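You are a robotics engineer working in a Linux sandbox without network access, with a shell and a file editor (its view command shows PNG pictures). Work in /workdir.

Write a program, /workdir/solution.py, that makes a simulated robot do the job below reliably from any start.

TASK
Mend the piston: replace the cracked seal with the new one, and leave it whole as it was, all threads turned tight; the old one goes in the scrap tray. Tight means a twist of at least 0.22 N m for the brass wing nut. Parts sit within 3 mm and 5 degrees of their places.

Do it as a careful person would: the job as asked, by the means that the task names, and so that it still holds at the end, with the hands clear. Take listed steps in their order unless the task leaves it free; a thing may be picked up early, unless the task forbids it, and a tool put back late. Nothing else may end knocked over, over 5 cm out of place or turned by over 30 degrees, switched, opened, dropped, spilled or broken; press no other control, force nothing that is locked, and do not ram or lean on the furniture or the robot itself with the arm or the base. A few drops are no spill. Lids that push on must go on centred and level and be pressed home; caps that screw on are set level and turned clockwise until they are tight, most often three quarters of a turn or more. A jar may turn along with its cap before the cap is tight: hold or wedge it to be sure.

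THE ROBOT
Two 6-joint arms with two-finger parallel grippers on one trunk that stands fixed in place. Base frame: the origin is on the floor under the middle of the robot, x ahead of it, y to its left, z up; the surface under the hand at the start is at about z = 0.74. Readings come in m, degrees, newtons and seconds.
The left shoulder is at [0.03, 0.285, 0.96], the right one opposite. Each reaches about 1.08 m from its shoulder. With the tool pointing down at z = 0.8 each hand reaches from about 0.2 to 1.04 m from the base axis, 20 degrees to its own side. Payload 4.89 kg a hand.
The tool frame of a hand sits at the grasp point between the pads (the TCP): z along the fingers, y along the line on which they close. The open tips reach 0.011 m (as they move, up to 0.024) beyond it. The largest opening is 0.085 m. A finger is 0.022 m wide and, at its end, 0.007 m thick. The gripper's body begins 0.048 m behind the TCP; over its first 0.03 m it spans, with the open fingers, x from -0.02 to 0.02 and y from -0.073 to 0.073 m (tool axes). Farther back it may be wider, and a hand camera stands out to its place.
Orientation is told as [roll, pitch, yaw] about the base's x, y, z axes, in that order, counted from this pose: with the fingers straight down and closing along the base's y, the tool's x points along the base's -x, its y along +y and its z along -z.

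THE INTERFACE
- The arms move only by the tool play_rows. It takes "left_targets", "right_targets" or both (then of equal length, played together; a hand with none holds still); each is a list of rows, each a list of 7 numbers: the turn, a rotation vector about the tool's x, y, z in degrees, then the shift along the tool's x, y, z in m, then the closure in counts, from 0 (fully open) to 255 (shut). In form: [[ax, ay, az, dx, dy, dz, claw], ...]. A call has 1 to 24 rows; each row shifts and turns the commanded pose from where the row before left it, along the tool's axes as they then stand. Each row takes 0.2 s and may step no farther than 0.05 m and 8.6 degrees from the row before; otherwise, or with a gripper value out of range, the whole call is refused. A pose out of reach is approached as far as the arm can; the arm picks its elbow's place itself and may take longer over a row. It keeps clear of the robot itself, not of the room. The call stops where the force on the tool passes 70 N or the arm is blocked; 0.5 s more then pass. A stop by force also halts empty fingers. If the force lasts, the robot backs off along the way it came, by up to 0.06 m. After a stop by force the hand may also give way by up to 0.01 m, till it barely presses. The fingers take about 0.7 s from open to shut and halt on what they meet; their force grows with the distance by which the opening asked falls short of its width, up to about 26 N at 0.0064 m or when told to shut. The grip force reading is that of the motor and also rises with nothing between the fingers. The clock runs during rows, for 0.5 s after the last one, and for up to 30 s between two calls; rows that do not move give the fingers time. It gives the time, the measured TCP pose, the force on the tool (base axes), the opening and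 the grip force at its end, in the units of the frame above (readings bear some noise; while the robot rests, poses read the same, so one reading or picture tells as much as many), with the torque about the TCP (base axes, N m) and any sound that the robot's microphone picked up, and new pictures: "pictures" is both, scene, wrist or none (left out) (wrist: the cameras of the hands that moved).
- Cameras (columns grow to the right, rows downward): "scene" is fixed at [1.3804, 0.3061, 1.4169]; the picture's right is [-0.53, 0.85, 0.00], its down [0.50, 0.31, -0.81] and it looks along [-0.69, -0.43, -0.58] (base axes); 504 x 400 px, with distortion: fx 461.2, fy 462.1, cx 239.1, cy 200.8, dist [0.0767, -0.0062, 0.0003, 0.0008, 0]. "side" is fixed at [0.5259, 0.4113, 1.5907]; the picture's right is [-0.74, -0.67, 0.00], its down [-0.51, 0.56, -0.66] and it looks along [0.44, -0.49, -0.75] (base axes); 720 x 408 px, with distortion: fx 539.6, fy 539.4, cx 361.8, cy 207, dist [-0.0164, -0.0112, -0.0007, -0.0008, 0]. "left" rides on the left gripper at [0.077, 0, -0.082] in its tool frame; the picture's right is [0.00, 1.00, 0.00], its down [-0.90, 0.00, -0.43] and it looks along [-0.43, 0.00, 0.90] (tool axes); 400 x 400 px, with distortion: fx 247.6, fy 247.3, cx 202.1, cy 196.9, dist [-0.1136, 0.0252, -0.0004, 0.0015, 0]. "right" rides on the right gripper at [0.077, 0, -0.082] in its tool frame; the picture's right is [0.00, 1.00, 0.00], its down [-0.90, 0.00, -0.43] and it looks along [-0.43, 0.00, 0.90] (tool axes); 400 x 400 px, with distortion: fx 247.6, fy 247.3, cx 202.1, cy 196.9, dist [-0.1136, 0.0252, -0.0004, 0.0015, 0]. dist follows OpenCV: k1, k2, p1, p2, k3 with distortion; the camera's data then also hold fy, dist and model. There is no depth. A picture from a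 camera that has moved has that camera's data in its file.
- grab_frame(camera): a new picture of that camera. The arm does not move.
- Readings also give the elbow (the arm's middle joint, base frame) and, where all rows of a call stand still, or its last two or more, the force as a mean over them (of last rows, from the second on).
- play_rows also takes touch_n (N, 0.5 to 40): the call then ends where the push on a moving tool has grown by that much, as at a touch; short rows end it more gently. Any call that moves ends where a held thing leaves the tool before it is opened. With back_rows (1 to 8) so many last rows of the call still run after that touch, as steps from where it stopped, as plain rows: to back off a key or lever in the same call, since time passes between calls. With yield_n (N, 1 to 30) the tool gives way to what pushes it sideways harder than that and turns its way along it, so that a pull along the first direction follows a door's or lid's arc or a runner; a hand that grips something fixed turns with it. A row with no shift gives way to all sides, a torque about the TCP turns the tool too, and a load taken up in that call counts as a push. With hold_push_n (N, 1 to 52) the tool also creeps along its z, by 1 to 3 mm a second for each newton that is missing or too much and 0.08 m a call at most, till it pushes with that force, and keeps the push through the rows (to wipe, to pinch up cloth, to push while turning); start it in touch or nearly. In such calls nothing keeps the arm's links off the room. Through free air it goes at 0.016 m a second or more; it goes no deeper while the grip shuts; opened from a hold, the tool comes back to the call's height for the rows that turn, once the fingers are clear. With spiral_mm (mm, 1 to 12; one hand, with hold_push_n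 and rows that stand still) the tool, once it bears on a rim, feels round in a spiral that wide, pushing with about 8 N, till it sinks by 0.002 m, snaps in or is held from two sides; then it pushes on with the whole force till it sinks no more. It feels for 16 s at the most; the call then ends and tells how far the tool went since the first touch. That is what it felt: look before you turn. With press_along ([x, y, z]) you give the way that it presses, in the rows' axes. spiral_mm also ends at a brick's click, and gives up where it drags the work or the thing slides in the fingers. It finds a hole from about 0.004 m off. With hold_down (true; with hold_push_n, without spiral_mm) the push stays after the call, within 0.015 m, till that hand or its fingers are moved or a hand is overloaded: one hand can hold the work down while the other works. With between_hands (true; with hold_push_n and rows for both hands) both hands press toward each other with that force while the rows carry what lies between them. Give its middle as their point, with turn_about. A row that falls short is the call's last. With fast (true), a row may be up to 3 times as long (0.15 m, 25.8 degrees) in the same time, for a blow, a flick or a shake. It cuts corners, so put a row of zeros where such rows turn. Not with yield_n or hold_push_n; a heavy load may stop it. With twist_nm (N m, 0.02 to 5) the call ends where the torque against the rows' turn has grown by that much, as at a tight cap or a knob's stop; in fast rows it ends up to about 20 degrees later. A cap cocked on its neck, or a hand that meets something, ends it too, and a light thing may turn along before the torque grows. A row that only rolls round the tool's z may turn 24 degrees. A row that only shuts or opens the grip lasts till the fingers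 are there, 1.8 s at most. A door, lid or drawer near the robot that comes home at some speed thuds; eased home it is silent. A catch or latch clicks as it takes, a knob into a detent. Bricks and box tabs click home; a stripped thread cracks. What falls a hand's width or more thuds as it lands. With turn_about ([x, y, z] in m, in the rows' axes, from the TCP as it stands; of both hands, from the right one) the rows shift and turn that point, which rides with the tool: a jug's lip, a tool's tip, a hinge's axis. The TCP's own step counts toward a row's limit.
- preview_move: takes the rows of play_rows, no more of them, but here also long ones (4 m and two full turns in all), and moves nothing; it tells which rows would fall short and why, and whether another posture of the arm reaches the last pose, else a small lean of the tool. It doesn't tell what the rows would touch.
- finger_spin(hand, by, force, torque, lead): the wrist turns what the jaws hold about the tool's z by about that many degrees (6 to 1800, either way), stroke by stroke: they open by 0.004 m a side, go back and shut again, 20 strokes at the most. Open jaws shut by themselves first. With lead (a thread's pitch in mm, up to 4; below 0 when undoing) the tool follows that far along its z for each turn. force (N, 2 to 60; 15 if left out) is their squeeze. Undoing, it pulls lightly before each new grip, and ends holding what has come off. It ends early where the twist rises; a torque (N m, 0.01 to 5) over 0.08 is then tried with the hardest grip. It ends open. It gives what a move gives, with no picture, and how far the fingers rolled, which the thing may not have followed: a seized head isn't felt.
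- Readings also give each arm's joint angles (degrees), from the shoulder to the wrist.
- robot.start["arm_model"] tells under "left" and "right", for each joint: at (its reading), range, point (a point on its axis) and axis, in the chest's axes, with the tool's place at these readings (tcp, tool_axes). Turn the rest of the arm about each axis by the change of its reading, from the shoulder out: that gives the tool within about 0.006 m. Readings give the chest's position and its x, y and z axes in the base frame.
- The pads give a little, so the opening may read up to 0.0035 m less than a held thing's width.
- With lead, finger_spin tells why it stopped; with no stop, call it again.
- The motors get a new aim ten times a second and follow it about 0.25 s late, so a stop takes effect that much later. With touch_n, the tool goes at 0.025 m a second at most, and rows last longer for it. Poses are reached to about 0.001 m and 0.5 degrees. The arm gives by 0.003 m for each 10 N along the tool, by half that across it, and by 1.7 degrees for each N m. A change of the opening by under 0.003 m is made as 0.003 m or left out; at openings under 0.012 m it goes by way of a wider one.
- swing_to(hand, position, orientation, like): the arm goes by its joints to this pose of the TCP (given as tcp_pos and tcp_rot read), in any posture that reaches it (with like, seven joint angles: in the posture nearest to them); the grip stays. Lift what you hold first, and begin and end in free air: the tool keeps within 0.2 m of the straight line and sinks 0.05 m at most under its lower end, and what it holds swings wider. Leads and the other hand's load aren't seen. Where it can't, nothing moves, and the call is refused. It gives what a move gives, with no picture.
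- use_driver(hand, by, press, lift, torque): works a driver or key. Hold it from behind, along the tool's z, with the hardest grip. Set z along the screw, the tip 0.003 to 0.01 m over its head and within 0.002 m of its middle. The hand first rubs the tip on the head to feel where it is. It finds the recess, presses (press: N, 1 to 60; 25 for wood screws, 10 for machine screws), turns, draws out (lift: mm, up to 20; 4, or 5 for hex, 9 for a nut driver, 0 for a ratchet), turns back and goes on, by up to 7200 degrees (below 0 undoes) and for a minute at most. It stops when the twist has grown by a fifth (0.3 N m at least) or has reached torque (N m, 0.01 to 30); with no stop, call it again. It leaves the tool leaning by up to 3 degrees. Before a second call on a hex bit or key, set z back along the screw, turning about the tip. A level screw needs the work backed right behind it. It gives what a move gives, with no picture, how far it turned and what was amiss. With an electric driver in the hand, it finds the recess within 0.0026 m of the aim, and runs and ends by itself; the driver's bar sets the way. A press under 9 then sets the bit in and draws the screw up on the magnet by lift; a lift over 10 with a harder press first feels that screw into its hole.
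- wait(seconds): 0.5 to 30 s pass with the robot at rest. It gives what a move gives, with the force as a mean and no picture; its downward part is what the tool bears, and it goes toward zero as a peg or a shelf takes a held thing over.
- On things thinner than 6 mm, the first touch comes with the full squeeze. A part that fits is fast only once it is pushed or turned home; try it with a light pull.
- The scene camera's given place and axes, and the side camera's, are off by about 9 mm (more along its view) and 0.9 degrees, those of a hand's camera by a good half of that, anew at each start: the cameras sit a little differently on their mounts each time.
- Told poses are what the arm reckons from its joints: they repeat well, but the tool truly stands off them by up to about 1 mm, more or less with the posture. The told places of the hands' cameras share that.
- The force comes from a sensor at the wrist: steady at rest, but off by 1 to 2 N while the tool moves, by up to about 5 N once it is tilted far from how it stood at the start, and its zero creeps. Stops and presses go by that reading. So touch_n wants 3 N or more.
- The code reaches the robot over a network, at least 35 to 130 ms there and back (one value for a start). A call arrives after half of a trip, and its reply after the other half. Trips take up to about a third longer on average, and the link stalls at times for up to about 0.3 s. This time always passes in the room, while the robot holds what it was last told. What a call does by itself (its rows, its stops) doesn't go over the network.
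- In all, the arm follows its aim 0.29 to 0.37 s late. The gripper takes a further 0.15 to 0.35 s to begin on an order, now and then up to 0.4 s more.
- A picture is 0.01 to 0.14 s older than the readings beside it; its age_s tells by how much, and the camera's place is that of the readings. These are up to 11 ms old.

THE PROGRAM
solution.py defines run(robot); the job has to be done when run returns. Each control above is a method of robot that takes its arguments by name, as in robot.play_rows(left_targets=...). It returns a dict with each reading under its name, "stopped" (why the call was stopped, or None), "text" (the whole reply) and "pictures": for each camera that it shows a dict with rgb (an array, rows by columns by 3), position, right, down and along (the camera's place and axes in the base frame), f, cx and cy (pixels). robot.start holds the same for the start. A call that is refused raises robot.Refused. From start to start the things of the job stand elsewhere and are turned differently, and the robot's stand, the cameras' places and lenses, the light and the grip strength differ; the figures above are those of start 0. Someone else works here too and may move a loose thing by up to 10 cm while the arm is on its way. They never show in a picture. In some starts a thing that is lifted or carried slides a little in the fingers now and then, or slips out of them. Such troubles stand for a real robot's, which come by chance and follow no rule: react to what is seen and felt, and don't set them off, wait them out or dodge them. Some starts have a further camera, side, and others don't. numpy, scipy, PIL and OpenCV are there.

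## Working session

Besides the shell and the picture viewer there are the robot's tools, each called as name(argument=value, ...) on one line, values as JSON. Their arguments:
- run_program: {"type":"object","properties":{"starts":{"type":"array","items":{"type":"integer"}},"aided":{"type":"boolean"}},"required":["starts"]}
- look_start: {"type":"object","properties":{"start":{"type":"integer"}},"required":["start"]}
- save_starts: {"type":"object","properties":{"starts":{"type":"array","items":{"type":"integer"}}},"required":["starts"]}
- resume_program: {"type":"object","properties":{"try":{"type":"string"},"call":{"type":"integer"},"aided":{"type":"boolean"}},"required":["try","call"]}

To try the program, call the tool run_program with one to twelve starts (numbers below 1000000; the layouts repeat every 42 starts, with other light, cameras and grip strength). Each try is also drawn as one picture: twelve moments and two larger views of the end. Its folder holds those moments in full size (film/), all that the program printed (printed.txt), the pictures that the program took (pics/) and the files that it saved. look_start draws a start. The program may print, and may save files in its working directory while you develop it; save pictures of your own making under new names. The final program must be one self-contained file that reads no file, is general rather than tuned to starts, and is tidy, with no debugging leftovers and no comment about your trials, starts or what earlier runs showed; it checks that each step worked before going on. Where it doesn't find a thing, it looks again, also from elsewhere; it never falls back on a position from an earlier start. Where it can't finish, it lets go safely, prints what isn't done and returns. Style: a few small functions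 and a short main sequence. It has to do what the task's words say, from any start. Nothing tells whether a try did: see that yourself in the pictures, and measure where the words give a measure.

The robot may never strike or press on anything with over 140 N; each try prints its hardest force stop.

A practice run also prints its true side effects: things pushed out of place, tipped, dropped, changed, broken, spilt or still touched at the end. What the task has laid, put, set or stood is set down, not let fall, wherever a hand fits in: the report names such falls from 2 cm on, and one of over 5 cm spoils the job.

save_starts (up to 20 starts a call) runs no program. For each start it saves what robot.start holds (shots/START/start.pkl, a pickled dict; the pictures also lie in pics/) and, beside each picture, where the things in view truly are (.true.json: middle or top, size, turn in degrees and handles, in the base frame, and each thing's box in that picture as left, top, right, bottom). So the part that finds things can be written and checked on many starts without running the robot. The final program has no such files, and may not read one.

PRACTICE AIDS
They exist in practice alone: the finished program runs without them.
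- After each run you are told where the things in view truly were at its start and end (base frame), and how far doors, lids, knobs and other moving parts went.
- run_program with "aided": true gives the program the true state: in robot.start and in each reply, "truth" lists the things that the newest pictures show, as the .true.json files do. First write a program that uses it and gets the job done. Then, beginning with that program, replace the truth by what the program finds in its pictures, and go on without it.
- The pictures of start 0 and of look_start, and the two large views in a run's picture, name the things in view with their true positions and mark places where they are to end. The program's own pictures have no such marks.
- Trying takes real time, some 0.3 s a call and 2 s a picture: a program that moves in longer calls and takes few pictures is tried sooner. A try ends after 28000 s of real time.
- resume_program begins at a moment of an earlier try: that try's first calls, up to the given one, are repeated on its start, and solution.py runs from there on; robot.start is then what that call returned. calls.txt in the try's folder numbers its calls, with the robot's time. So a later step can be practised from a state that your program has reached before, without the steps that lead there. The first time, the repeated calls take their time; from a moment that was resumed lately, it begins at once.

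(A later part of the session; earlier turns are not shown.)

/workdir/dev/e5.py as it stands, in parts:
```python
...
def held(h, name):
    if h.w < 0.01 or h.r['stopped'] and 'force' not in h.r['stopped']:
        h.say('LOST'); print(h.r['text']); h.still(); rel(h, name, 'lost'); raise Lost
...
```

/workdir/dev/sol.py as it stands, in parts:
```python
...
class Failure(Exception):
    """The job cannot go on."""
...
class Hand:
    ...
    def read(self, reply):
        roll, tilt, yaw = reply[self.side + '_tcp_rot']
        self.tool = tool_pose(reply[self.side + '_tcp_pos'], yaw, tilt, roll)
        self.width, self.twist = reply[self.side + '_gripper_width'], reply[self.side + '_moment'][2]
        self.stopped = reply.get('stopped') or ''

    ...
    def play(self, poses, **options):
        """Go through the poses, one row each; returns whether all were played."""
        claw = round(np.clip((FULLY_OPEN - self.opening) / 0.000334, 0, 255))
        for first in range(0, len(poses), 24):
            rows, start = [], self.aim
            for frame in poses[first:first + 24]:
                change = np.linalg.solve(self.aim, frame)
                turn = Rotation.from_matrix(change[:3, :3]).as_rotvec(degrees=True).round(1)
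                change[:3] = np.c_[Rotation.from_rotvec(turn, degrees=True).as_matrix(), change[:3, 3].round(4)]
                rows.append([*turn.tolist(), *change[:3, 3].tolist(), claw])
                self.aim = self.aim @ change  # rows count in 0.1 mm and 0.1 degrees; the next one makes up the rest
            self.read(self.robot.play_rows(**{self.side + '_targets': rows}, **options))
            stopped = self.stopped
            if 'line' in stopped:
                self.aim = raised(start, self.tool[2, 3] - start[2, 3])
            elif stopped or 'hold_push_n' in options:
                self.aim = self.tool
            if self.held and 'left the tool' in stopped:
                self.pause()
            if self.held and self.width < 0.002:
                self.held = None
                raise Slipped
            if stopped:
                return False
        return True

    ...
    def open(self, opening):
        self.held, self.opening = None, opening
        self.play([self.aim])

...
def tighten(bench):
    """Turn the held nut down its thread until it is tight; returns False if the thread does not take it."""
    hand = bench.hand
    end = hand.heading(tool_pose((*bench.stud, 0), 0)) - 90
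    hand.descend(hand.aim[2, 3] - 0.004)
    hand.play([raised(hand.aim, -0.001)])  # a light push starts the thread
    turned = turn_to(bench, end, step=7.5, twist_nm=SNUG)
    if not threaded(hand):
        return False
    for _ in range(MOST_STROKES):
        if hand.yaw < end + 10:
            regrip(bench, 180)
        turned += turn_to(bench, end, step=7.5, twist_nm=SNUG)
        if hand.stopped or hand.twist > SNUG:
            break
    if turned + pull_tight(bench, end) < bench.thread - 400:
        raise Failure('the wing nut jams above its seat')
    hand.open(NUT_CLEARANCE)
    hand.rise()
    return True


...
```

run_program(starts=[2000,2003,2007,2010,2014,2017,2021,2024,2028,2031,2035,2038], aided=false)

```text
start 2000: the program ran to its end; ended at 590 s after 335 calls; force stops 0; side effects: none; picture: runs/030_start2000/film.png
truly, at the start (base frame, m): new seal middle [0.56, 0.068, 0.749], turned 177.0 degrees; brass follower middle [0.78, -0.06, 0.82], turned 180.0 degrees; steel spacer middle [0.78, -0.06, 0.842], turned 180.0 degrees; brass wing nut middle [0.78, -0.06, 0.862], turned 180.0 degrees; cracked seal middle [0.78, -0.06, 0.811], turned 180.0 degrees; scrap top [0.96, -0.04, 0.744], turned 180.0 degrees; piston leaflet middle [0.801, -0.257, 0.873], turned 167.0 degrees
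truly, at the end (base frame, m): new seal middle [0.78, -0.06, 0.811], turned 177.0 degrees; brass follower middle [0.779, -0.06, 0.82], turned -178.0 degrees; steel spacer middle [0.781, -0.06, 0.842], turned 180.0 degrees; brass wing nut middle [0.78, -0.06, 0.862], turned -179.0 degrees; cracked seal middle [0.96, -0.04, 0.753], turned 165.0 degrees; scrap top [0.96, -0.04, 0.744], turned 180.0 degrees
The piston is mended.

start 2003: the program ran to its end; ended at 587 s after 313 calls; force stops 0; side effects: none; picture: runs/030_start2003/film.png
truly, at the start (base frame, m): new seal middle [0.637, 0.129, 0.749], turned -133.0 degrees; brass follower middle [0.78, 0.04, 0.82], turned 180.0 degrees; steel spacer middle [0.78, 0.04, 0.842], turned 180.0 degrees; brass wing nut middle [0.78, 0.04, 0.862], turned 180.0 degrees; cracked seal middle [0.78, 0.04, 0.811], turned 180.0 degrees; scrap top [0.96, 0.06, 0.744], turned 180.0 degrees; piston leaflet middle [0.788, -0.25, 0.873], turned 178.0 degrees
truly, at the end (base frame, m): new seal middle [0.78, 0.04, 0.811], turned -132.0 degrees; brass follower middle [0.78, 0.039, 0.82], turned 180.0 degrees; steel spacer middle [0.781, 0.039, 0.842], turned 179.0 degrees; brass wing nut middle [0.78, 0.04, 0.862], turned -180.0 degrees; cracked seal middle [0.96, 0.059, 0.753], turned 180.0 degrees; scrap top [0.96, 0.06, 0.744], turned 180.0 degrees
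The piston is mended.

start 2007: the program ran to its end; ended at 594 s after 302 calls; force stops 0; side effects: none; picture: runs/030_start2007/film.png
truly, at the start (base frame, m): new seal middle [0.718, 0.021, 0.749], turned 165.0 degrees; brass follower middle [0.83, -0.06, 0.82], turned 180.0 degrees; steel spacer middle [0.83, -0.06, 0.842], turned 180.0 degrees; brass wing nut middle [0.83, -0.06, 0.862], turned 180.0 degrees; cracked seal middle [0.83, -0.06, 0.811], turned 180.0 degrees; scrap top [1.01, -0.04, 0.744], turned 180.0 degrees; piston leaflet middle [0.79, -0.357, 0.873], turned -163.0 degrees
truly, at the end (base frame, m): new seal middle [0.83, -0.06, 0.811], turned 166.0 degrees; brass follower middle [0.831, -0.06, 0.82], turned -179.0 degrees; steel spacer middle [0.831, -0.06, 0.842], turned 180.0 degrees; brass wing nut middle [0.83, -0.06, 0.862], turned -179.0 degrees; cracked seal middle [0.995, -0.04, 0.753], turned 60.0 degrees; scrap top [1.01, -0.04, 0.744], turned 180.0 degrees
The piston is mended.

start 2010: the program ran to its end; ended at 571 s after 317 calls; force stops 0; side effects: none; picture: runs/030_start2010/film.png
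truly, at the start (base frame, m): new seal middle [0.625, -0.033, 0.749], turned 112.0 degrees; brass follower middle [0.78, -0.06, 0.82], turned 180.0 degrees; steel spacer middle [0.78, -0.06, 0.842], turned 180.0 degrees; brass wing nut middle [0.78, -0.06, 0.862], turned 180.0 degrees; cracked seal middle [0.78, -0.06, 0.811], turned 180.0 degrees; scrap top [0.96, -0.04, 0.744], turned 180.0 degrees; piston leaflet middle [0.762, -0.313, 0.873], turned -175.0 degrees
truly, at the end (base frame, m): new seal middle [0.779, -0.06, 0.811], turned 112.0 degrees; brass follower middle [0.78, -0.06, 0.82], turned 177.0 degrees; steel spacer middle [0.781, -0.06, 0.842], turned -180.0 degrees; brass wing nut middle [0.78, -0.06, 0.862], turned 178.0 degrees; cracked seal middle [0.959, -0.04, 0.753], turned 165.0 degrees; scrap top [0.96, -0.04, 0.744], turned 180.0 degrees
The piston is mended.

start 2014: the program ran to its end; ended at 603 s after 314 calls; force stops 0; side effects: none; picture: runs/030_start2014/film.png
truly, at the start (base frame, m): new seal middle [0.837, -0.056, 0.749], turned 108.0 degrees; brass follower middle [0.78, 0.04, 0.82], turned -180.0 degrees; steel spacer middle [0.78, 0.04, 0.842], turned -180.0 degrees; brass wing nut middle [0.78, 0.04, 0.862], turned -180.0 degrees; cracked seal middle [0.78, 0.04, 0.811], turned 180.0 degrees; scrap top [0.96, 0.06, 0.744], turned 180.0 degrees; piston leaflet middle [0.845, -0.261, 0.873], turned -167.0 degrees
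truly, at the end (base frame, m): new seal middle [0.78, 0.04, 0.811], turned 108.0 degrees; brass follower middle [0.78, 0.04, 0.82], turned 180.0 degrees; steel spacer middle [0.781, 0.04, 0.842], turned 180.0 degrees; brass wing nut middle [0.78, 0.04, 0.862], turned -177.0 degrees; cracked seal middle [0.959, 0.06, 0.753], turned 180.0 degrees; scrap top [0.96, 0.06, 0.744], turned 180.0 degrees
The piston is mended.

start 2017: the program ran to its end; ended at 561 s after 304 calls; force stops 0; side effects: none; picture: runs/030_start2017/film.png
truly, at the start (base frame, m): new seal middle [0.612, -0.125, 0.749], turned -14.0 degrees; brass follower middle [0.78, -0.06, 0.82], turned 180.0 degrees; steel spacer middle [0.78, -0.06, 0.842], turned 180.0 degrees; brass wing nut middle [0.78, -0.06, 0.862], turned 180.0 degrees; cracked seal middle [0.78, -0.06, 0.811], turned 180.0 degrees; scrap top [0.96, -0.04, 0.744], turned 180.0 degrees; piston leaflet middle [0.901, -0.342, 0.873], turned 168.0 degrees
truly, at the end (base frame, m): new seal middle [0.781, -0.06, 0.811], turned -13.0 degrees; brass follower middle [0.78, -0.06, 0.82], turned 180.0 degrees; steel spacer middle [0.78, -0.06, 0.842], turned -180.0 degrees; brass wing nut middle [0.78, -0.06, 0.862], turned -176.0 degrees; cracked seal middle [0.96, -0.04, 0.753], turned 165.0 degrees; scrap top [0.96, -0.04, 0.744], turned 180.0 degrees
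The piston is mended.

start 2021: the program ran to its end; ended at 582 s after 310 calls; force stops 0; side effects: none; picture: runs/030_start2021/film.png
truly, at the start (base frame, m): new seal middle [0.839, 0.095, 0.749], turned 172.0 degrees; brass follower middle [0.78, -0.01, 0.82], turned 180.0 degrees; steel spacer middle [0.78, -0.01, 0.842], turned 180.0 degrees; brass wing nut middle [0.78, -0.01, 0.862], turned 180.0 degrees; cracked seal middle [0.78, -0.01, 0.811], turned 180.0 degrees; scrap top [0.96, 0.01, 0.744], turned 180.0 degrees; piston leaflet middle [0.67, -0.191, 0.873], turned -173.0 degrees
truly, at the end (base frame, m): new seal middle [0.78, -0.01, 0.811], turned 171.0 degrees; brass follower middle [0.781, -0.01, 0.82], turned 180.0 degrees; steel spacer middle [0.78, -0.01, 0.842], turned 180.0 degrees; brass wing nut middle [0.78, -0.01, 0.862], turned -179.0 degrees; cracked seal middle [0.959, 0.01, 0.753], turned 165.0 degrees; scrap top [0.96, 0.01, 0.744], turned 180.0 degrees
The piston is mended.

start 2024: the program ran to its end; ended at 578 s after 294 calls; force stops 0; side effects: none; picture: runs/030_start2024/film.png
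truly, at the start (base frame, m): new seal middle [0.748, 0.018, 0.749], turned -178.0 degrees; brass follower middle [0.78, -0.11, 0.82], turned -180.0 degrees; steel spacer middle [0.78, -0.11, 0.842], turned -180.0 degrees; brass wing nut middle [0.78, -0.11, 0.862], turned -180.0 degrees; cracked seal middle [0.78, -0.11, 0.811], turned 180.0 degrees; scrap top [0.96, -0.09, 0.744], turned 180.0 degrees; piston leaflet middle [0.852, -0.281, 0.873], turned 173.0 degrees
truly, at the end (base frame, m): new seal middle [0.78, -0.11, 0.811], turned -178.0 degrees; brass follower middle [0.78, -0.11, 0.82], turned 180.0 degrees; steel spacer middle [0.78, -0.11, 0.842], turned 178.0 degrees; brass wing nut middle [0.78, -0.11, 0.862], turned 179.0 degrees; cracked seal middle [0.958, -0.09, 0.753], turned 120.0 degrees; scrap top [0.96, -0.09, 0.744], turned 180.0 degrees
The piston is mended.

start 2028: the program ran to its end; ended at 562 s after 301 calls; force stops 0; side effects: none; picture: runs/030_start2028/film.png
truly, at the start (base frame, m): new seal middle [0.627, -0.009, 0.749], turned -118.0 degrees; brass follower middle [0.78, -0.11, 0.82], turned -180.0 degrees; steel spacer middle [0.78, -0.11, 0.842], turned -180.0 degrees; brass wing nut middle [0.78, -0.11, 0.862], turned -180.0 degrees; cracked seal middle [0.78, -0.11, 0.811], turned 180.0 degrees; scrap top [0.96, -0.09, 0.744], turned 180.0 degrees; piston leaflet middle [0.813, -0.372, 0.873], turned -163.0 degrees
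truly, at the end (base frame, m): new seal middle [0.78, -0.11, 0.811], turned -119.0 degrees; brass follower middle [0.779, -0.11, 0.82], turned 180.0 degrees; steel spacer middle [0.78, -0.11, 0.842], turned 179.0 degrees; brass wing nut middle [0.78, -0.11, 0.862], turned -176.0 degrees; cracked seal middle [0.959, -0.09, 0.753], turned 120.0 degrees; scrap top [0.96, -0.09, 0.744], turned -180.0 degrees
The piston is mended.

start 2031: the program ran to its end; ended at 662 s after 329 calls; force stops 0; side effects: none; picture: runs/030_start2031/film.png
truly, at the start (base frame, m): new seal middle [0.615, 0.023, 0.749], turned -5.0 degrees; brass follower middle [0.78, -0.06, 0.82], turned -180.0 degrees; steel spacer middle [0.78, -0.06, 0.842], turned -180.0 degrees; brass wing nut middle [0.78, -0.06, 0.862], turned -180.0 degrees; cracked seal middle [0.78, -0.06, 0.811], turned 180.0 degrees; scrap top [0.96, -0.04, 0.744], turned 180.0 degrees; piston leaflet middle [0.814, -0.255, 0.873], turned 173.0 degrees
truly, at the end (base frame, m): new seal middle [0.781, -0.061, 0.811], turned -5.0 degrees; brass follower middle [0.78, -0.061, 0.82], turned 180.0 degrees; steel spacer middle [0.78, -0.06, 0.842], turned -77.0 degrees; brass wing nut middle [0.78, -0.06, 0.862], turned 5.0 degrees; cracked seal middle [0.959, -0.04, 0.753], turned 165.0 degrees; scrap top [0.96, -0.04, 0.744], turned 180.0 degrees
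The piston is mended.

start 2035: the program ran to its end; ended at 590 s after 309 calls; force stops 0; side effects: none; picture: runs/030_start2035/film.png
truly, at the start (base frame, m): new seal middle [0.583, -0.015, 0.749], turned -89.0 degrees; brass follower middle [0.78, -0.06, 0.82], turned 180.0 degrees; steel spacer middle [0.78, -0.06, 0.842], turned 180.0 degrees; brass wing nut middle [0.78, -0.06, 0.862], turned 180.0 degrees; cracked seal middle [0.78, -0.06, 0.811], turned 180.0 degrees; scrap top [0.96, -0.04, 0.744], turned 180.0 degrees
truly, at the end (base frame, m): new seal middle [0.78, -0.06, 0.811], turned -89.0 degrees; brass follower middle [0.779, -0.061, 0.82], turned 179.0 degrees; steel spacer middle [0.78, -0.061, 0.842], turned 175.0 degrees; brass wing nut middle [0.78, -0.06, 0.862], turned 179.0 degrees; cracked seal middle [0.959, -0.04, 0.753], turned 165.0 degrees; scrap top [0.96, -0.04, 0.744], turned 180.0 degrees
The piston is mended.

start 2038: the program ran to its end; ended at 610 s after 321 calls; force stops 0; side effects: none; picture: runs/030_start2038/film.png
truly, at the start (base frame, m): new seal middle [0.605, -0.055, 0.749], turned -75.0 degrees; brass follower middle [0.83, -0.11, 0.82], turned 180.0 degrees; steel spacer middle [0.83, -0.11, 0.842], turned 180.0 degrees; brass wing nut middle [0.83, -0.11, 0.862], turned 180.0 degrees; cracked seal middle [0.83, -0.11, 0.811], turned 180.0 degrees; scrap top [1.01, -0.09, 0.744], turned 180.0 degrees; piston leaflet middle [0.877, -0.412, 0.873], turned 168.0 degrees
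truly, at the end (base frame, m): new seal middle [0.83, -0.11, 0.811], turned -76.0 degrees; brass follower middle [0.83, -0.11, 0.82], turned 180.0 degrees; steel spacer middle [0.83, -0.111, 0.842], turned 177.0 degrees; brass wing nut middle [0.83, -0.11, 0.862], turned -180.0 degrees; cracked seal middle [1.01, -0.09, 0.753], turned -165.0 degrees; scrap top [1.01, -0.09, 0.744], turned 180.0 degrees
The piston is mended.
```

```bash
cd /workdir && ls runs/030_start2031 && head -5 runs/030_start2031/calls.txt | cut -c1-300 && tail -15 runs/030_start2031/calls.txt | cut -c1-300; for d in runs/030_start*; do echo $d $(grep -c -i 'left the tool' $d/calls.txt) $(grep -c -i thud $d/calls.txt) $(grep -c grab_frame $d/calls.txt) $(grep -c spiral $d/calls.txt); done; cat dev/ev.sh; cat dev/wrap.py
```

```text
calls.txt
film
film.png
pics
printed.txt
solution.py
1 2.7 s play_rows
2 5.3 s play_rows
3 5.4 s grab_frame
4 10.4 s play_rows
5 10.5 s grab_frame
315 643.1 s play_rows
316 644.2 s play_rows
317 645.2 s play_rows
318 646.4 s play_rows
319 647.3 s play_rows
320 648.5 s play_rows
321 649.4 s play_rows
322 650.6 s play_rows
323 651.5 s play_rows
324 652.7 s play_rows
325 654.0 s play_rows
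326 655.2 s play_rows
327 656.4 s play_rows
328 660.7 s play_rows
329 661.8 s play_rows
runs/030_start2000 0 0 19 0
runs/030_start2003 0 0 12 0
runs/030_start2007 0 0 16 0
runs/030_start2010 0 0 14 0
runs/030_start2014 0 0 13 0
runs/030_start2017 0 0 12 0
runs/030_start2021 0 0 12 0
runs/030_start2024 0 0 12 0
runs/030_start2028 0 0 12 0
runs/030_start2031 0 0 19 0
runs/030_start2035 0 0 13 0
runs/030_start2038 0 0 16 0
#!/bin/bash
# events and final twists of a run number
for d in runs/$1_start*; do
  echo "== $d twists: $(awk '/>> tighten/{q=1} /<< tighten/{q=0} q' $d/log.txt | grep 'play . 2 ' | tail -9 | sed 's/.*Mz \([-0-9.]*\) w \([0-9.]*\).*/\1/' | tr '\n' ' ')"
  grep "SLIPPED\|take False\|slide_on False\|seated False\|NOT SEEN\|in_tray False\|set_down False\|FAILURE\|Traceback\|spiral\|sound\|tighten False\|blocked\|leant" $d/log.txt | grep -v "SLIPPED in fetch" | awk '!(/leant/ && n++)' | cut -c1-${2:-150}
done


# ======== development logging ========
import pickle as _pk, traceback as _tb
_LOG = open('log.txt', 'w'); _S = dict(t=0, truth=[], n=0, depth=0, calls=0)
_NAMES = {'new seal': 'new seal', 'cracked seal': 'cracked seal', 'follower': 'brass follower', 'spacer': 'steel spacer', 'wing nut': 'brass wing nut', 'scrap tray': 'scrap', 'leaflet': 'piston leaflet'}
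def _log(*a): print('%6.1f c%d' % (_S['t'], _S['calls']), '  ' * _S['depth'], *a, file=_LOG, flush=True)
def _f(a, n=1): return '[' + ' '.join('%.*f' % (n, x) for x in np.ravel(a)) + ']'
class _Robot:
    def __init__(s, robot): s.r = robot; s.start = robot.start; s.Refused = robot.Refused
    def play_rows(s, **kw):
        r = s.r.play_rows(**kw); _S['t'] = r['time_s']; _S['calls'] += 1; _S['reply'] = r
        _S['extra'] = [l for l in r['text'].split('\n') if l and not l.startswith(('left', 'right', 'chest', 'time_s', 'truth'))]
        return r
    def grab_frame(s, **kw):
        r = s.r.grab_frame(**kw); _S['truth'] = r.get('truth') or []; _S['pic'] = r['pictures'][kw['camera']]; _S['calls'] += 1
        return r
_play = Hand.play
def _logged_play(self, poses, **o):
    goal = poses[-1] if len(poses) else None
    try: return _play(self, poses, **o)
    finally:
        if goal is not None:
            r = _S['reply']; c = self.coordinates(self.tool)
            _log('play', self.side[0], len(poses), o or '', _f(c[:3] * 1000), _f(c[3:]), 'e', _f((self.tool - goal)[:3, 3] * 1000), 'F', _f(r[self.side + '_ft_force']), 'Mz %.2f w %.1f' % (r[self.side + '_moment'][2], self.width * 1000), 'q4 %.0f' % r[self.side + '_joint angles'][3], ' '.join(_S['extra'])[:330])
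Hand.play = _logged_play
_look = Hand.look
def _logged_look(self):
    v = _look(self); _S['n'] += 1
    _pk.dump(dict(pic=_S['pic'], p=self.tool[:3, 3], R=self.tool[:3, :3], w=self.width, truth=_S['truth'], side=self.side, mount=self.mount), open('look%03d.pkl' % _S['n'], 'wb'))
    _log('look', _S['n']); return v
Hand.look = _logged_look
_spot = Bench.spot
def _logged_spot(self, thing, views, leeway=0.0):
    ok = _spot(self, thing, views, leeway); t = [x for x in _S['truth'] if x['name'] == _NAMES[thing.name]]; t = t[0] if t else None
    true = t and (t.get('centre') or t.get('top'))
    if ok:
        fr = self.places[thing]; c = moved(fr, (0, 0, thing.points[:, 2].max() / 2))
        _log('SPOT', thing.name, '%.2f' % likeness(thing, fr, views), _f(c * 1000), 'tilt %.0f yaw %.0f' % (np.degrees(np.arccos(np.clip(fr[2, 2], -1, 1))), np.degrees(np.arctan2(fr[1, 0], fr[0, 0]))), t and ('err ' + _f((c - true) * 1000), t.get('tilt'), t.get('yaw')))
    elif not leeway: _log('NOT SEEN', thing.name, t and (true, t.get('tilt')))
    return ok
Bench.spot = _logged_spot
def _wrap(name):
    fn = globals()[name]
    def inner(*a, **k):
        _log('>>', name, *[x.name for x in a if isinstance(x, Thing)]); _S['depth'] += 1
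        try:
            r = fn(*a, **k)
            if name == 'calibrate_hand': _log('CAL', _f(a[0].stud * 1000), 'mount', _f(a[0].hand.mount[:3, 3] * 1000), [x['centre'] for x in _S['truth'] if 'nut' in x['name']])
            if name == 'survey': _log('WINGS', a[0].wings, 'edge', _f(a[0].edge.reshape(-1, 2).min(0), 2), _f(a[0].edge.reshape(-1, 2).max(0), 2))
            if isinstance(r, (bool, np.bool_)): _log('<<', name, r)
            return r
        except Slipped:
            _log('SLIPPED in', name); raise
        except Failure as e:
            _log('FAILURE in', name, e); raise
        finally: _S['depth'] -= 1
    inner.__name__ = name; globals()[name] = inner
for _n in 'survey calibrate_hand remove scrap refit fetch pick_up take set_down slide_on seated tighten unscrew threaded in_tray clear_away'.split(): _wrap(_n)
_run = run
def run(robot):
    try: _run(_Robot(robot))
    except Exception: _log(_tb.format_exc()); raise
```

View /workdir/runs/030_start2031/film.png

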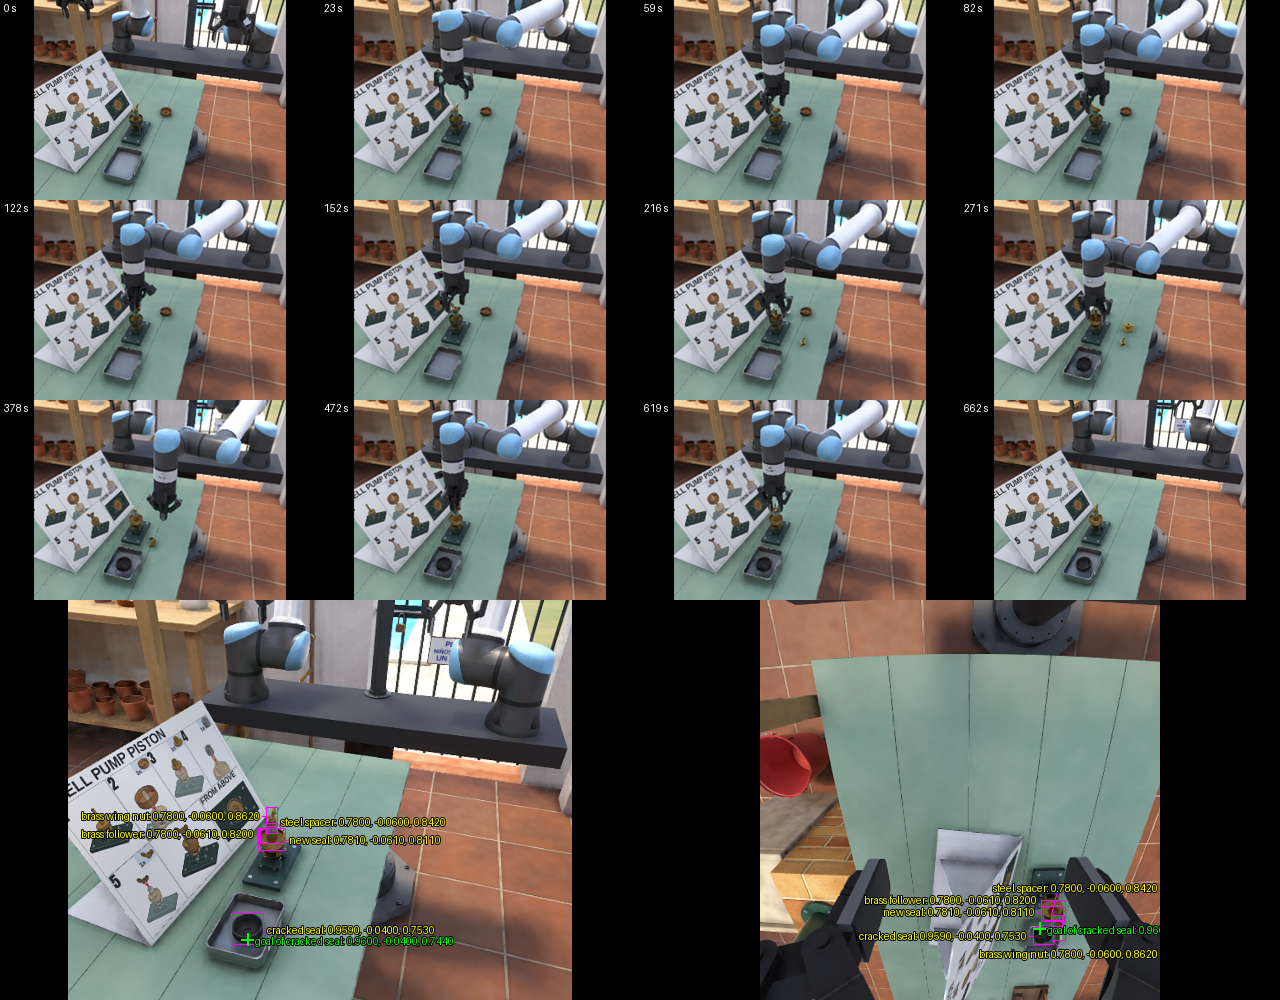

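```bash
cd /workdir && cp dev/sol.py dev/sol_v9.py && python3 - <<'E'
s=open('dev/sol.py').read()
a="""            if self.held and self.width < 0.002:
                self.held = None
"""
b="""            if self.held and self.width < 0.002:
                print(f'The {self.held.name} has slipped out of the fingers.')
                self.held = None
"""
assert s.count(a)==1; s=s.replace(a,b)
a="""        raise Failure('the wing nut jams above its seat')
"""
b=a+"""    print(f'The wing nut is tight at {hand.twist:.2f} N m.')
"""
assert s.count(a)==1; s=s.replace(a,b)
open('dev/sol.py','w').write(s)
E
cp dev/sol.py solution.py && python3 -m py_compile solution.py && diff dev/sol_v9.py solution.py; awk 'length>120' solution.py | wc -l
```

```text
459a460
>                 print(f'The {self.held.name} has slipped out of the fingers.')
923a925
>     print(f'The wing nut is tight at {hand.twist:.2f} N m.')
0
```

run_program(starts=[3001,3004,3008,3011,3015,3018,3022,3025,3029,3032,3036,3039], aided=false)

```text
start 3001: the program ran to its end; ended at 609 s after 309 calls; force stops 0; side effects: none; picture: runs/031_start3001/film.png
truly, at the start (base frame, m): new seal middle [0.583, -0.015, 0.749], turned -89.0 degrees; brass follower middle [0.78, -0.06, 0.82], turned 180.0 degrees; steel spacer middle [0.78, -0.06, 0.842], turned 180.0 degrees; brass wing nut middle [0.78, -0.06, 0.862], turned 180.0 degrees; cracked seal middle [0.78, -0.06, 0.811], turned 180.0 degrees; scrap top [0.96, -0.04, 0.744], turned 180.0 degrees
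truly, at the end (base frame, m): new seal middle [0.779, -0.06, 0.811], turned -88.0 degrees; brass follower middle [0.78, -0.061, 0.82], turned 180.0 degrees; steel spacer middle [0.781, -0.06, 0.842], turned 180.0 degrees; brass wing nut middle [0.78, -0.06, 0.862], turned -176.0 degrees; cracked seal middle [0.96, -0.04, 0.753], turned 165.0 degrees; scrap top [0.96, -0.04, 0.744], turned 180.0 degrees
The follower has slipped out of the fingers.
The follower has slipped out of the fingers.
The wing nut is tight at 0.42 N m.
The piston is mended.

start 3004: the program ran to its end; ended at 599 s after 311 calls; force stops 0; side effects: none; picture: runs/031_start3004/film.png
truly, at the start (base frame, m): new seal middle [0.605, -0.055, 0.749], turned -75.0 degrees; brass follower middle [0.83, -0.11, 0.82], turned 180.0 degrees; steel spacer middle [0.83, -0.11, 0.842], turned 180.0 degrees; brass wing nut middle [0.83, -0.11, 0.862], turned 180.0 degrees; cracked seal middle [0.83, -0.11, 0.811], turned 180.0 degrees; scrap top [1.01, -0.09, 0.744], turned 180.0 degrees; piston leaflet middle [0.877, -0.412, 0.873], turned 168.0 degrees
truly, at the end (base frame, m): new seal middle [0.83, -0.11, 0.811], turned -76.0 degrees; brass follower middle [0.829, -0.11, 0.82], turned 180.0 degrees; steel spacer middle [0.83, -0.109, 0.842], turned -179.0 degrees; brass wing nut middle [0.83, -0.11, 0.862], turned -178.0 degrees; cracked seal middle [1.009, -0.089, 0.753], turned 180.0 degrees; scrap top [1.01, -0.09, 0.744], turned 180.0 degrees
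The wing nut is tight at 0.45 N m.
The piston is mended.

start 3008: the program ran to its end; ended at 712 s after 380 calls; force stops 0; side effects: none; picture: runs/031_start3008/film.png
truly, at the start (base frame, m): new seal middle [0.56, 0.068, 0.749], turned 177.0 degrees; brass follower middle [0.78, -0.06, 0.82], turned 180.0 degrees; steel spacer middle [0.78, -0.06, 0.842], turned 180.0 degrees; brass wing nut middle [0.78, -0.06, 0.862], turned 180.0 degrees; cracked seal middle [0.78, -0.06, 0.811], turned 180.0 degrees; scrap top [0.96, -0.04, 0.744], turned 180.0 degrees; piston leaflet middle [0.801, -0.257, 0.873], turned 167.0 degrees
truly, at the end (base frame, m): new seal middle [0.78, -0.06, 0.811], turned 177.0 degrees; brass follower middle [0.779, -0.06, 0.82], turned -179.0 degrees; steel spacer middle [0.78, -0.06, 0.842], turned 102.0 degrees; brass wing nut middle [0.78, -0.06, 0.862], turned -178.0 degrees; cracked seal middle [0.959, -0.04, 0.753], turned 165.0 degrees; scrap top [0.96, -0.04, 0.744], turned 180.0 degrees
The wing nut has slipped out of the fingers.
The spacer has slipped out of the fingers.
The spacer has slipped out of the fingers.
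The wing nut is tight at 0.42 N m.
The piston is mended.

start 3011: the program ran to its end; ended at 586 s after 309 calls; force stops 0; side effects: none; picture: runs/031_start3011/film.png
truly, at the start (base frame, m): new seal middle [0.637, 0.129, 0.749], turned -133.0 degrees; brass follower middle [0.78, 0.04, 0.82], turned 180.0 degrees; steel spacer middle [0.78, 0.04, 0.842], turned 180.0 degrees; brass wing nut middle [0.78, 0.04, 0.862], turned 180.0 degrees; cracked seal middle [0.78, 0.04, 0.811], turned 180.0 degrees; scrap top [0.96, 0.06, 0.744], turned 180.0 degrees; piston leaflet middle [0.788, -0.25, 0.873], turned 178.0 degrees
truly, at the end (base frame, m): new seal middle [0.78, 0.04, 0.811], turned -133.0 degrees; brass follower middle [0.779, 0.04, 0.82], turned 179.0 degrees; steel spacer middle [0.779, 0.039, 0.842], turned 173.0 degrees; brass wing nut middle [0.78, 0.04, 0.862], turned 180.0 degrees; cracked seal middle [0.959, 0.06, 0.753], turned -180.0 degrees; scrap top [0.96, 0.06, 0.744], turned 180.0 degrees
The wing nut is tight at 0.43 N m.
The piston is mended.

start 3015: the program ran to its end; ended at 607 s after 321 calls; force stops 0; side effects: none; picture: runs/031_start3015/film.png
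truly, at the start (base frame, m): new seal middle [0.718, 0.021, 0.749], turned 165.0 degrees; brass follower middle [0.83, -0.06, 0.82], turned 180.0 degrees; steel spacer middle [0.83, -0.06, 0.842], turned 180.0 degrees; brass wing nut middle [0.83, -0.06, 0.862], turned 180.0 degrees; cracked seal middle [0.83, -0.06, 0.811], turned 180.0 degrees; scrap top [1.01, -0.04, 0.744], turned 180.0 degrees; piston leaflet middle [0.79, -0.357, 0.873], turned -163.0 degrees
truly, at the end (base frame, m): new seal middle [0.83, -0.06, 0.811], turned 165.0 degrees; brass follower middle [0.829, -0.06, 0.82], turned -176.0 degrees; steel spacer middle [0.83, -0.06, 0.842], turned 180.0 degrees; brass wing nut middle [0.83, -0.06, 0.862], turned 177.0 degrees; cracked seal middle [0.997, -0.04, 0.753], turned 87.0 degrees; scrap top [1.01, -0.04, 0.744], turned 180.0 degrees
The wing nut is tight at 0.46 N m.
The piston is mended.

start 3018: the program ran to its end; ended at 591 s after 309 calls; force stops 0; side effects: none; picture: runs/031_start3018/film.png
truly, at the start (base frame, m): new seal middle [0.625, -0.033, 0.749], turned 112.0 degrees; brass follower middle [0.78, -0.06, 0.82], turned 180.0 degrees; steel spacer middle [0.78, -0.06, 0.842], turned 180.0 degrees; brass wing nut middle [0.78, -0.06, 0.862], turned 180.0 degrees; cracked seal middle [0.78, -0.06, 0.811], turned 180.0 degrees; scrap top [0.96, -0.04, 0.744], turned 180.0 degrees; piston leaflet middle [0.762, -0.313, 0.873], turned -175.0 degrees
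truly, at the end (base frame, m): new seal middle [0.78, -0.06, 0.811], turned 112.0 degrees; brass follower middle [0.78, -0.06, 0.82], turned 180.0 degrees; steel spacer middle [0.78, -0.06, 0.842], turned 180.0 degrees; brass wing nut middle [0.78, -0.06, 0.862], turned 178.0 degrees; cracked seal middle [0.959, -0.04, 0.753], turned 165.0 degrees; scrap top [0.96, -0.04, 0.744], turned 180.0 degrees
The wing nut is tight at 0.47 N m.
The piston is mended.

start 3022: the program ran to its end; ended at 626 s after 333 calls; force stops 0; side effects: none; picture: runs/031_start3022/film.png
truly, at the start (base frame, m): new seal middle [0.837, -0.056, 0.749], turned 108.0 degrees; brass follower middle [0.78, 0.04, 0.82], turned -180.0 degrees; steel spacer middle [0.78, 0.04, 0.842], turned -180.0 degrees; brass wing nut middle [0.78, 0.04, 0.862], turned -180.0 degrees; cracked seal middle [0.78, 0.04, 0.811], turned 180.0 degrees; scrap top [0.96, 0.06, 0.744], turned 180.0 degrees
truly, at the end (base frame, m): new seal middle [0.78, 0.039, 0.811], turned 104.0 degrees; brass follower middle [0.779, 0.04, 0.82], turned -178.0 degrees; steel spacer middle [0.781, 0.04, 0.842], turned 132.0 degrees; brass wing nut middle [0.78, 0.04, 0.862], turned -179.0 degrees; cracked seal middle [0.959, 0.06, 0.753], turned 180.0 degrees; scrap top [0.96, 0.06, 0.744], turned 180.0 degrees
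The spacer has slipped out of the fingers.
The wing nut is tight at 0.42 N m.
The piston is mended.

start 3025: the program ran to its end; ended at 672 s after 358 calls; force stops 0; side effects: none; picture: runs/031_start3025/film.png
truly, at the start (base frame, m): new seal middle [0.612, -0.125, 0.749], turned -14.0 degrees; brass follower middle [0.78, -0.06, 0.82], turned 180.0 degrees; steel spacer middle [0.78, -0.06, 0.842], turned 180.0 degrees; brass wing nut middle [0.78, -0.06, 0.862], turned 180.0 degrees; cracked seal middle [0.78, -0.06, 0.811], turned 180.0 degrees; scrap top [0.96, -0.04, 0.744], turned 180.0 degrees
truly, at the end (base frame, m): new seal middle [0.78, -0.061, 0.811], turned -13.0 degrees; brass follower middle [0.779, -0.06, 0.82], turned 180.0 degrees; steel spacer middle [0.78, -0.061, 0.842], turned 178.0 degrees; brass wing nut middle [0.78, -0.06, 0.862], turned 0.0 degrees; cracked seal middle [0.959, -0.04, 0.753], turned 165.0 degrees; scrap top [0.96, -0.04, 0.744], turned 180.0 degrees
The wing nut has slipped out of the fingers.
The wing nut has slipped out of the fingers.
The wing nut is tight at 0.43 N m.
The piston is mended.

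start 3029: the program ran to its end; ended at 600 s after 323 calls; force stops 0; side effects: none; picture: runs/031_start3029/film.png
truly, at the start (base frame, m): new seal middle [0.839, 0.095, 0.749], turned 172.0 degrees; brass follower middle [0.78, -0.01, 0.82], turned -180.0 degrees; steel spacer middle [0.78, -0.01, 0.842], turned -180.0 degrees; brass wing nut middle [0.78, -0.01, 0.862], turned -180.0 degrees; cracked seal middle [0.78, -0.01, 0.811], turned 180.0 degrees; scrap top [0.96, 0.01, 0.744], turned 180.0 degrees; piston leaflet middle [0.67, -0.191, 0.873], turned -173.0 degrees
truly, at the end (base frame, m): new seal middle [0.78, -0.01, 0.811], turned -136.0 degrees; brass follower middle [0.779, -0.01, 0.82], turned 180.0 degrees; steel spacer middle [0.78, -0.01, 0.842], turned 180.0 degrees; brass wing nut middle [0.78, -0.01, 0.862], turned -177.0 degrees; cracked seal middle [0.959, 0.01, 0.753], turned 165.0 degrees; scrap top [0.96, 0.01, 0.744], turned 180.0 degrees
The wing nut is tight at 0.42 N m.
The piston is mended.

start 3032: the program ran to its end; ended at 592 s after 310 calls; force stops 0; side effects: none; picture: runs/031_start3032/film.png
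truly, at the start (base frame, m): new seal middle [0.748, 0.018, 0.749], turned -178.0 degrees; brass follower middle [0.78, -0.11, 0.82], turned 180.0 degrees; steel spacer middle [0.78, -0.11, 0.842], turned 180.0 degrees; brass wing nut middle [0.78, -0.11, 0.862], turned 180.0 degrees; cracked seal middle [0.78, -0.11, 0.811], turned 180.0 degrees; scrap top [0.96, -0.09, 0.744], turned 180.0 degrees; piston leaflet middle [0.852, -0.282, 0.873], turned 173.0 degrees
truly, at the end (base frame, m): new seal middle [0.779, -0.11, 0.811], turned -178.0 degrees; brass follower middle [0.779, -0.11, 0.82], turned 180.0 degrees; steel spacer middle [0.78, -0.109, 0.842], turned 179.0 degrees; brass wing nut middle [0.78, -0.11, 0.862], turned 179.0 degrees; cracked seal middle [0.959, -0.09, 0.753], turned 120.0 degrees; scrap top [0.96, -0.09, 0.744], turned 180.0 degrees
The wing nut is tight at 0.47 N m.
The piston is mended.

start 3036: the program ran to its end; ended at 569 s after 310 calls; force stops 0; side effects: none; picture: runs/031_start3036/film.png
truly, at the start (base frame, m): new seal middle [0.627, -0.009, 0.749], turned -118.0 degrees; brass follower middle [0.78, -0.11, 0.82], turned 180.0 degrees; steel spacer middle [0.78, -0.11, 0.842], turned 180.0 degrees; brass wing nut middle [0.78, -0.11, 0.862], turned 180.0 degrees; cracked seal middle [0.78, -0.11, 0.811], turned 180.0 degrees; scrap top [0.96, -0.09, 0.744], turned 180.0 degrees; piston leaflet middle [0.813, -0.372, 0.873], turned -163.0 degrees
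truly, at the end (base frame, m): new seal middle [0.78, -0.11, 0.811], turned -119.0 degrees; brass follower middle [0.78, -0.111, 0.82], turned -180.0 degrees; steel spacer middle [0.78, -0.11, 0.842], turned 180.0 degrees; brass wing nut middle [0.78, -0.11, 0.862], turned -179.0 degrees; cracked seal middle [0.959, -0.089, 0.753], turned 120.0 degrees; scrap top [0.96, -0.09, 0.744], turned 180.0 degrees
The wing nut is tight at 0.47 N m.
The piston is mended.

start 3039: the program ran to its end; ended at 565 s after 308 calls; force stops 0; side effects: none; picture: runs/031_start3039/film.png
truly, at the start (base frame, m): new seal middle [0.615, 0.022, 0.749], turned -5.0 degrees; brass follower middle [0.78, -0.06, 0.82], turned 180.0 degrees; steel spacer middle [0.78, -0.06, 0.842], turned 180.0 degrees; brass wing nut middle [0.78, -0.06, 0.862], turned 180.0 degrees; cracked seal middle [0.78, -0.06, 0.811], turned 180.0 degrees; scrap top [0.96, -0.04, 0.744], turned 180.0 degrees; piston leaflet middle [0.814, -0.255, 0.873], turned 173.0 degrees
truly, at the end (base frame, m): new seal middle [0.78, -0.06, 0.811], turned -5.0 degrees; brass follower middle [0.78, -0.06, 0.82], turned 180.0 degrees; steel spacer middle [0.78, -0.06, 0.842], turned 180.0 degrees; brass wing nut middle [0.78, -0.06, 0.862], turned -180.0 degrees; cracked seal middle [0.96, -0.04, 0.753], turned 165.0 degrees; scrap top [0.96, -0.04, 0.744], turned 180.0 degrees
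The wing nut is tight at 0.50 N m.
The piston is mended.
```

View /workdir/runs/031_start3008/film.png

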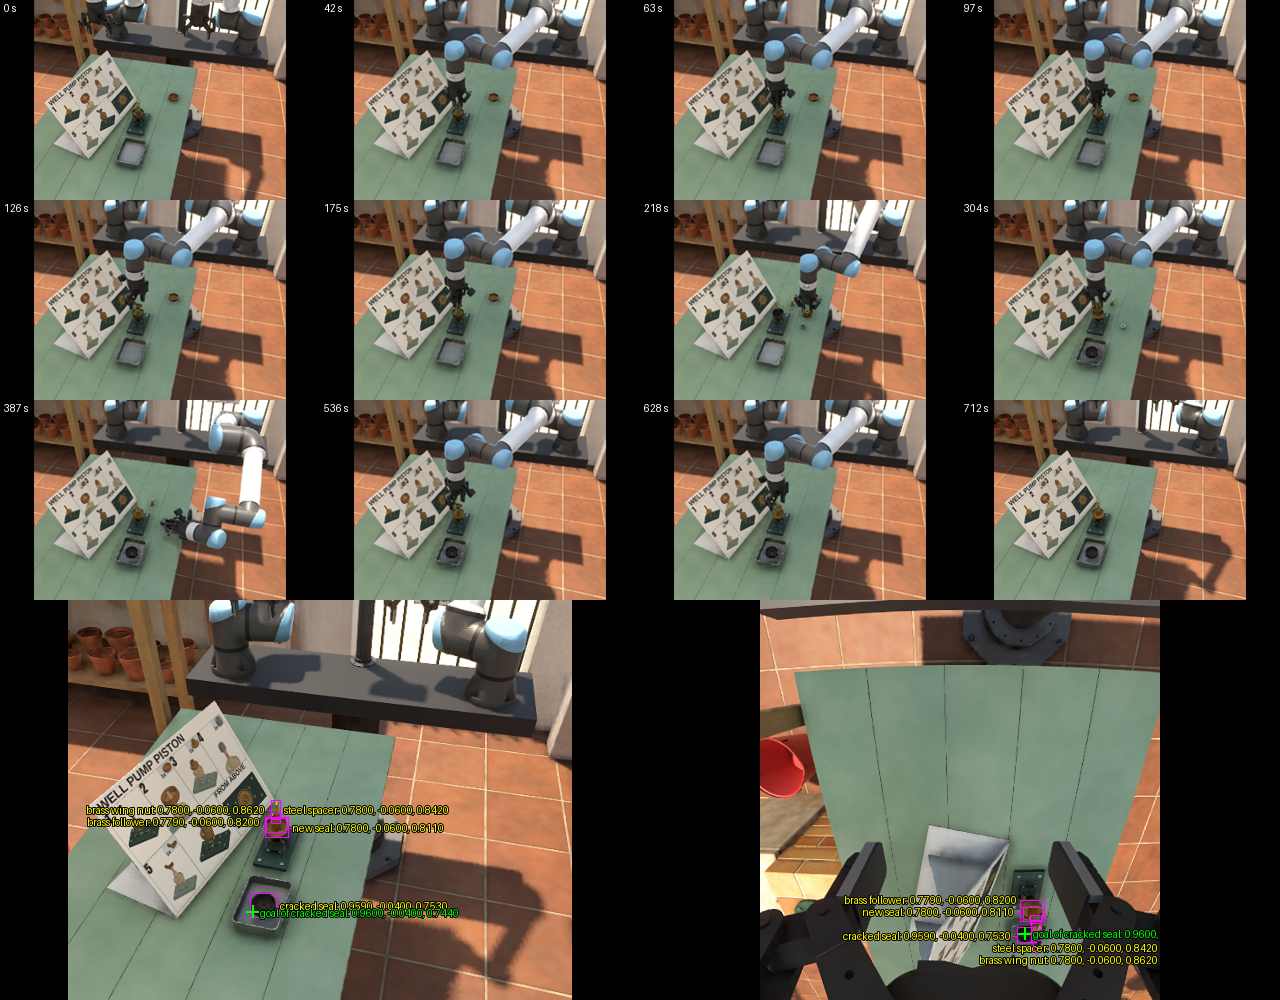

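View /workdir/runs/031_start3029/film.png

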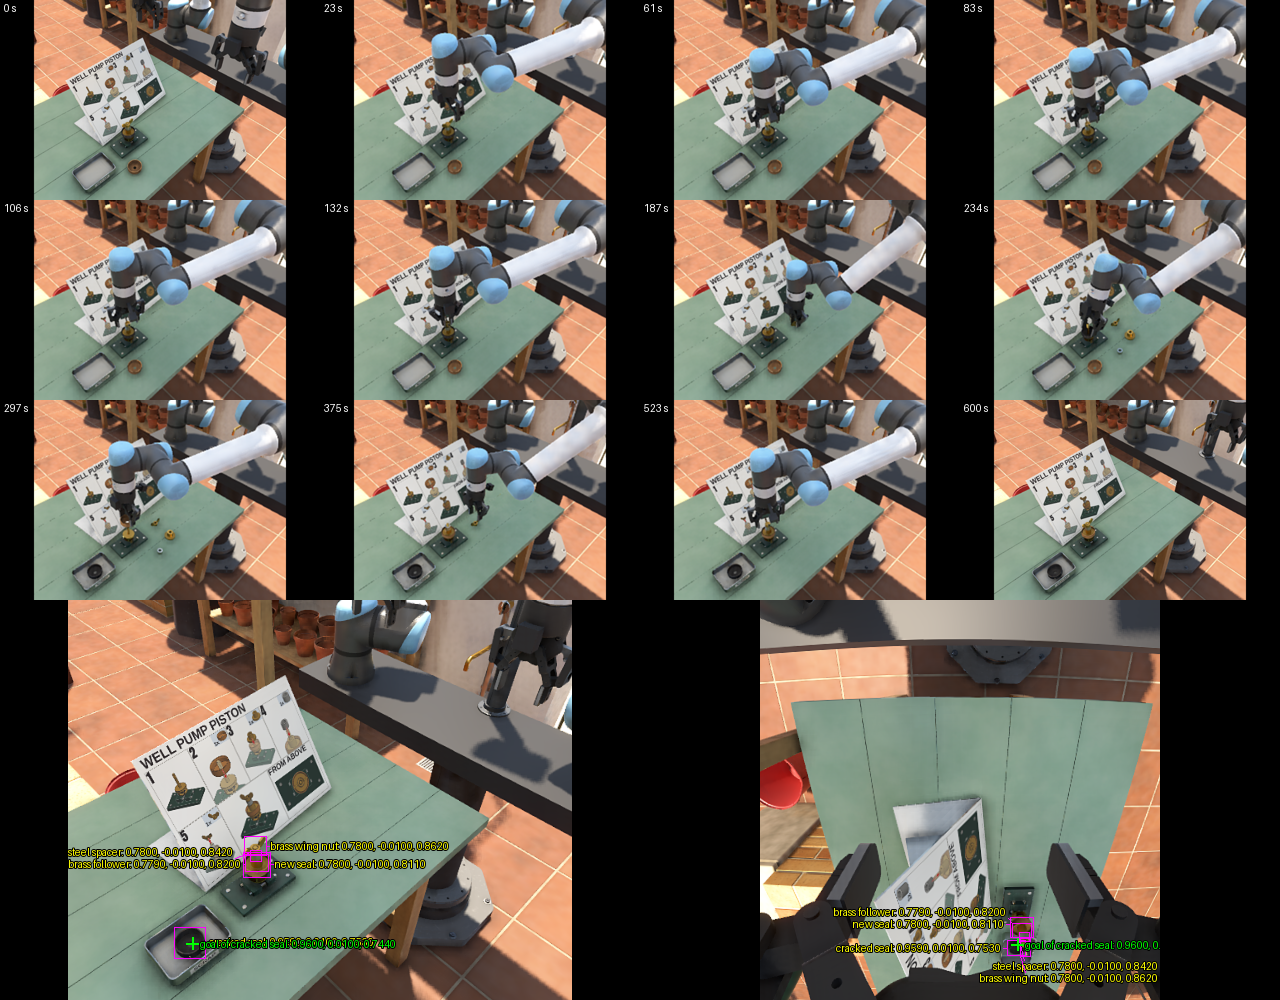

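```bash
cd /workdir && cmp solution.py runs/031_start3008/solution.py && cmp solution.py dev/sol.py && echo same; grep -n "open(\|truth\|pickle\|import " solution.py | grep -v "hand.open\|self.open\|def open"; grep -c slipped runs/031_start*/printed.txt
```

```text
same
6:from copy import copy
7:from dataclasses import dataclass
8:from functools import cached_property
9:from itertools import product
11:import cv2
12:import numpy as np
13:from scipy.optimize import least_squares, minimize
14:from scipy.spatial.transform import Rotation
runs/031_start3001/printed.txt:2
runs/031_start3004/printed.txt:0
runs/031_start3008/printed.txt:3
runs/031_start3011/printed.txt:0
runs/031_start3015/printed.txt:0
runs/031_start3018/printed.txt:0
runs/031_start3022/printed.txt:1
runs/031_start3025/printed.txt:2
runs/031_start3029/printed.txt:0
runs/031_start3032/printed.txt:0
runs/031_start3036/printed.txt:0
runs/031_start3039/printed.txt:0
```

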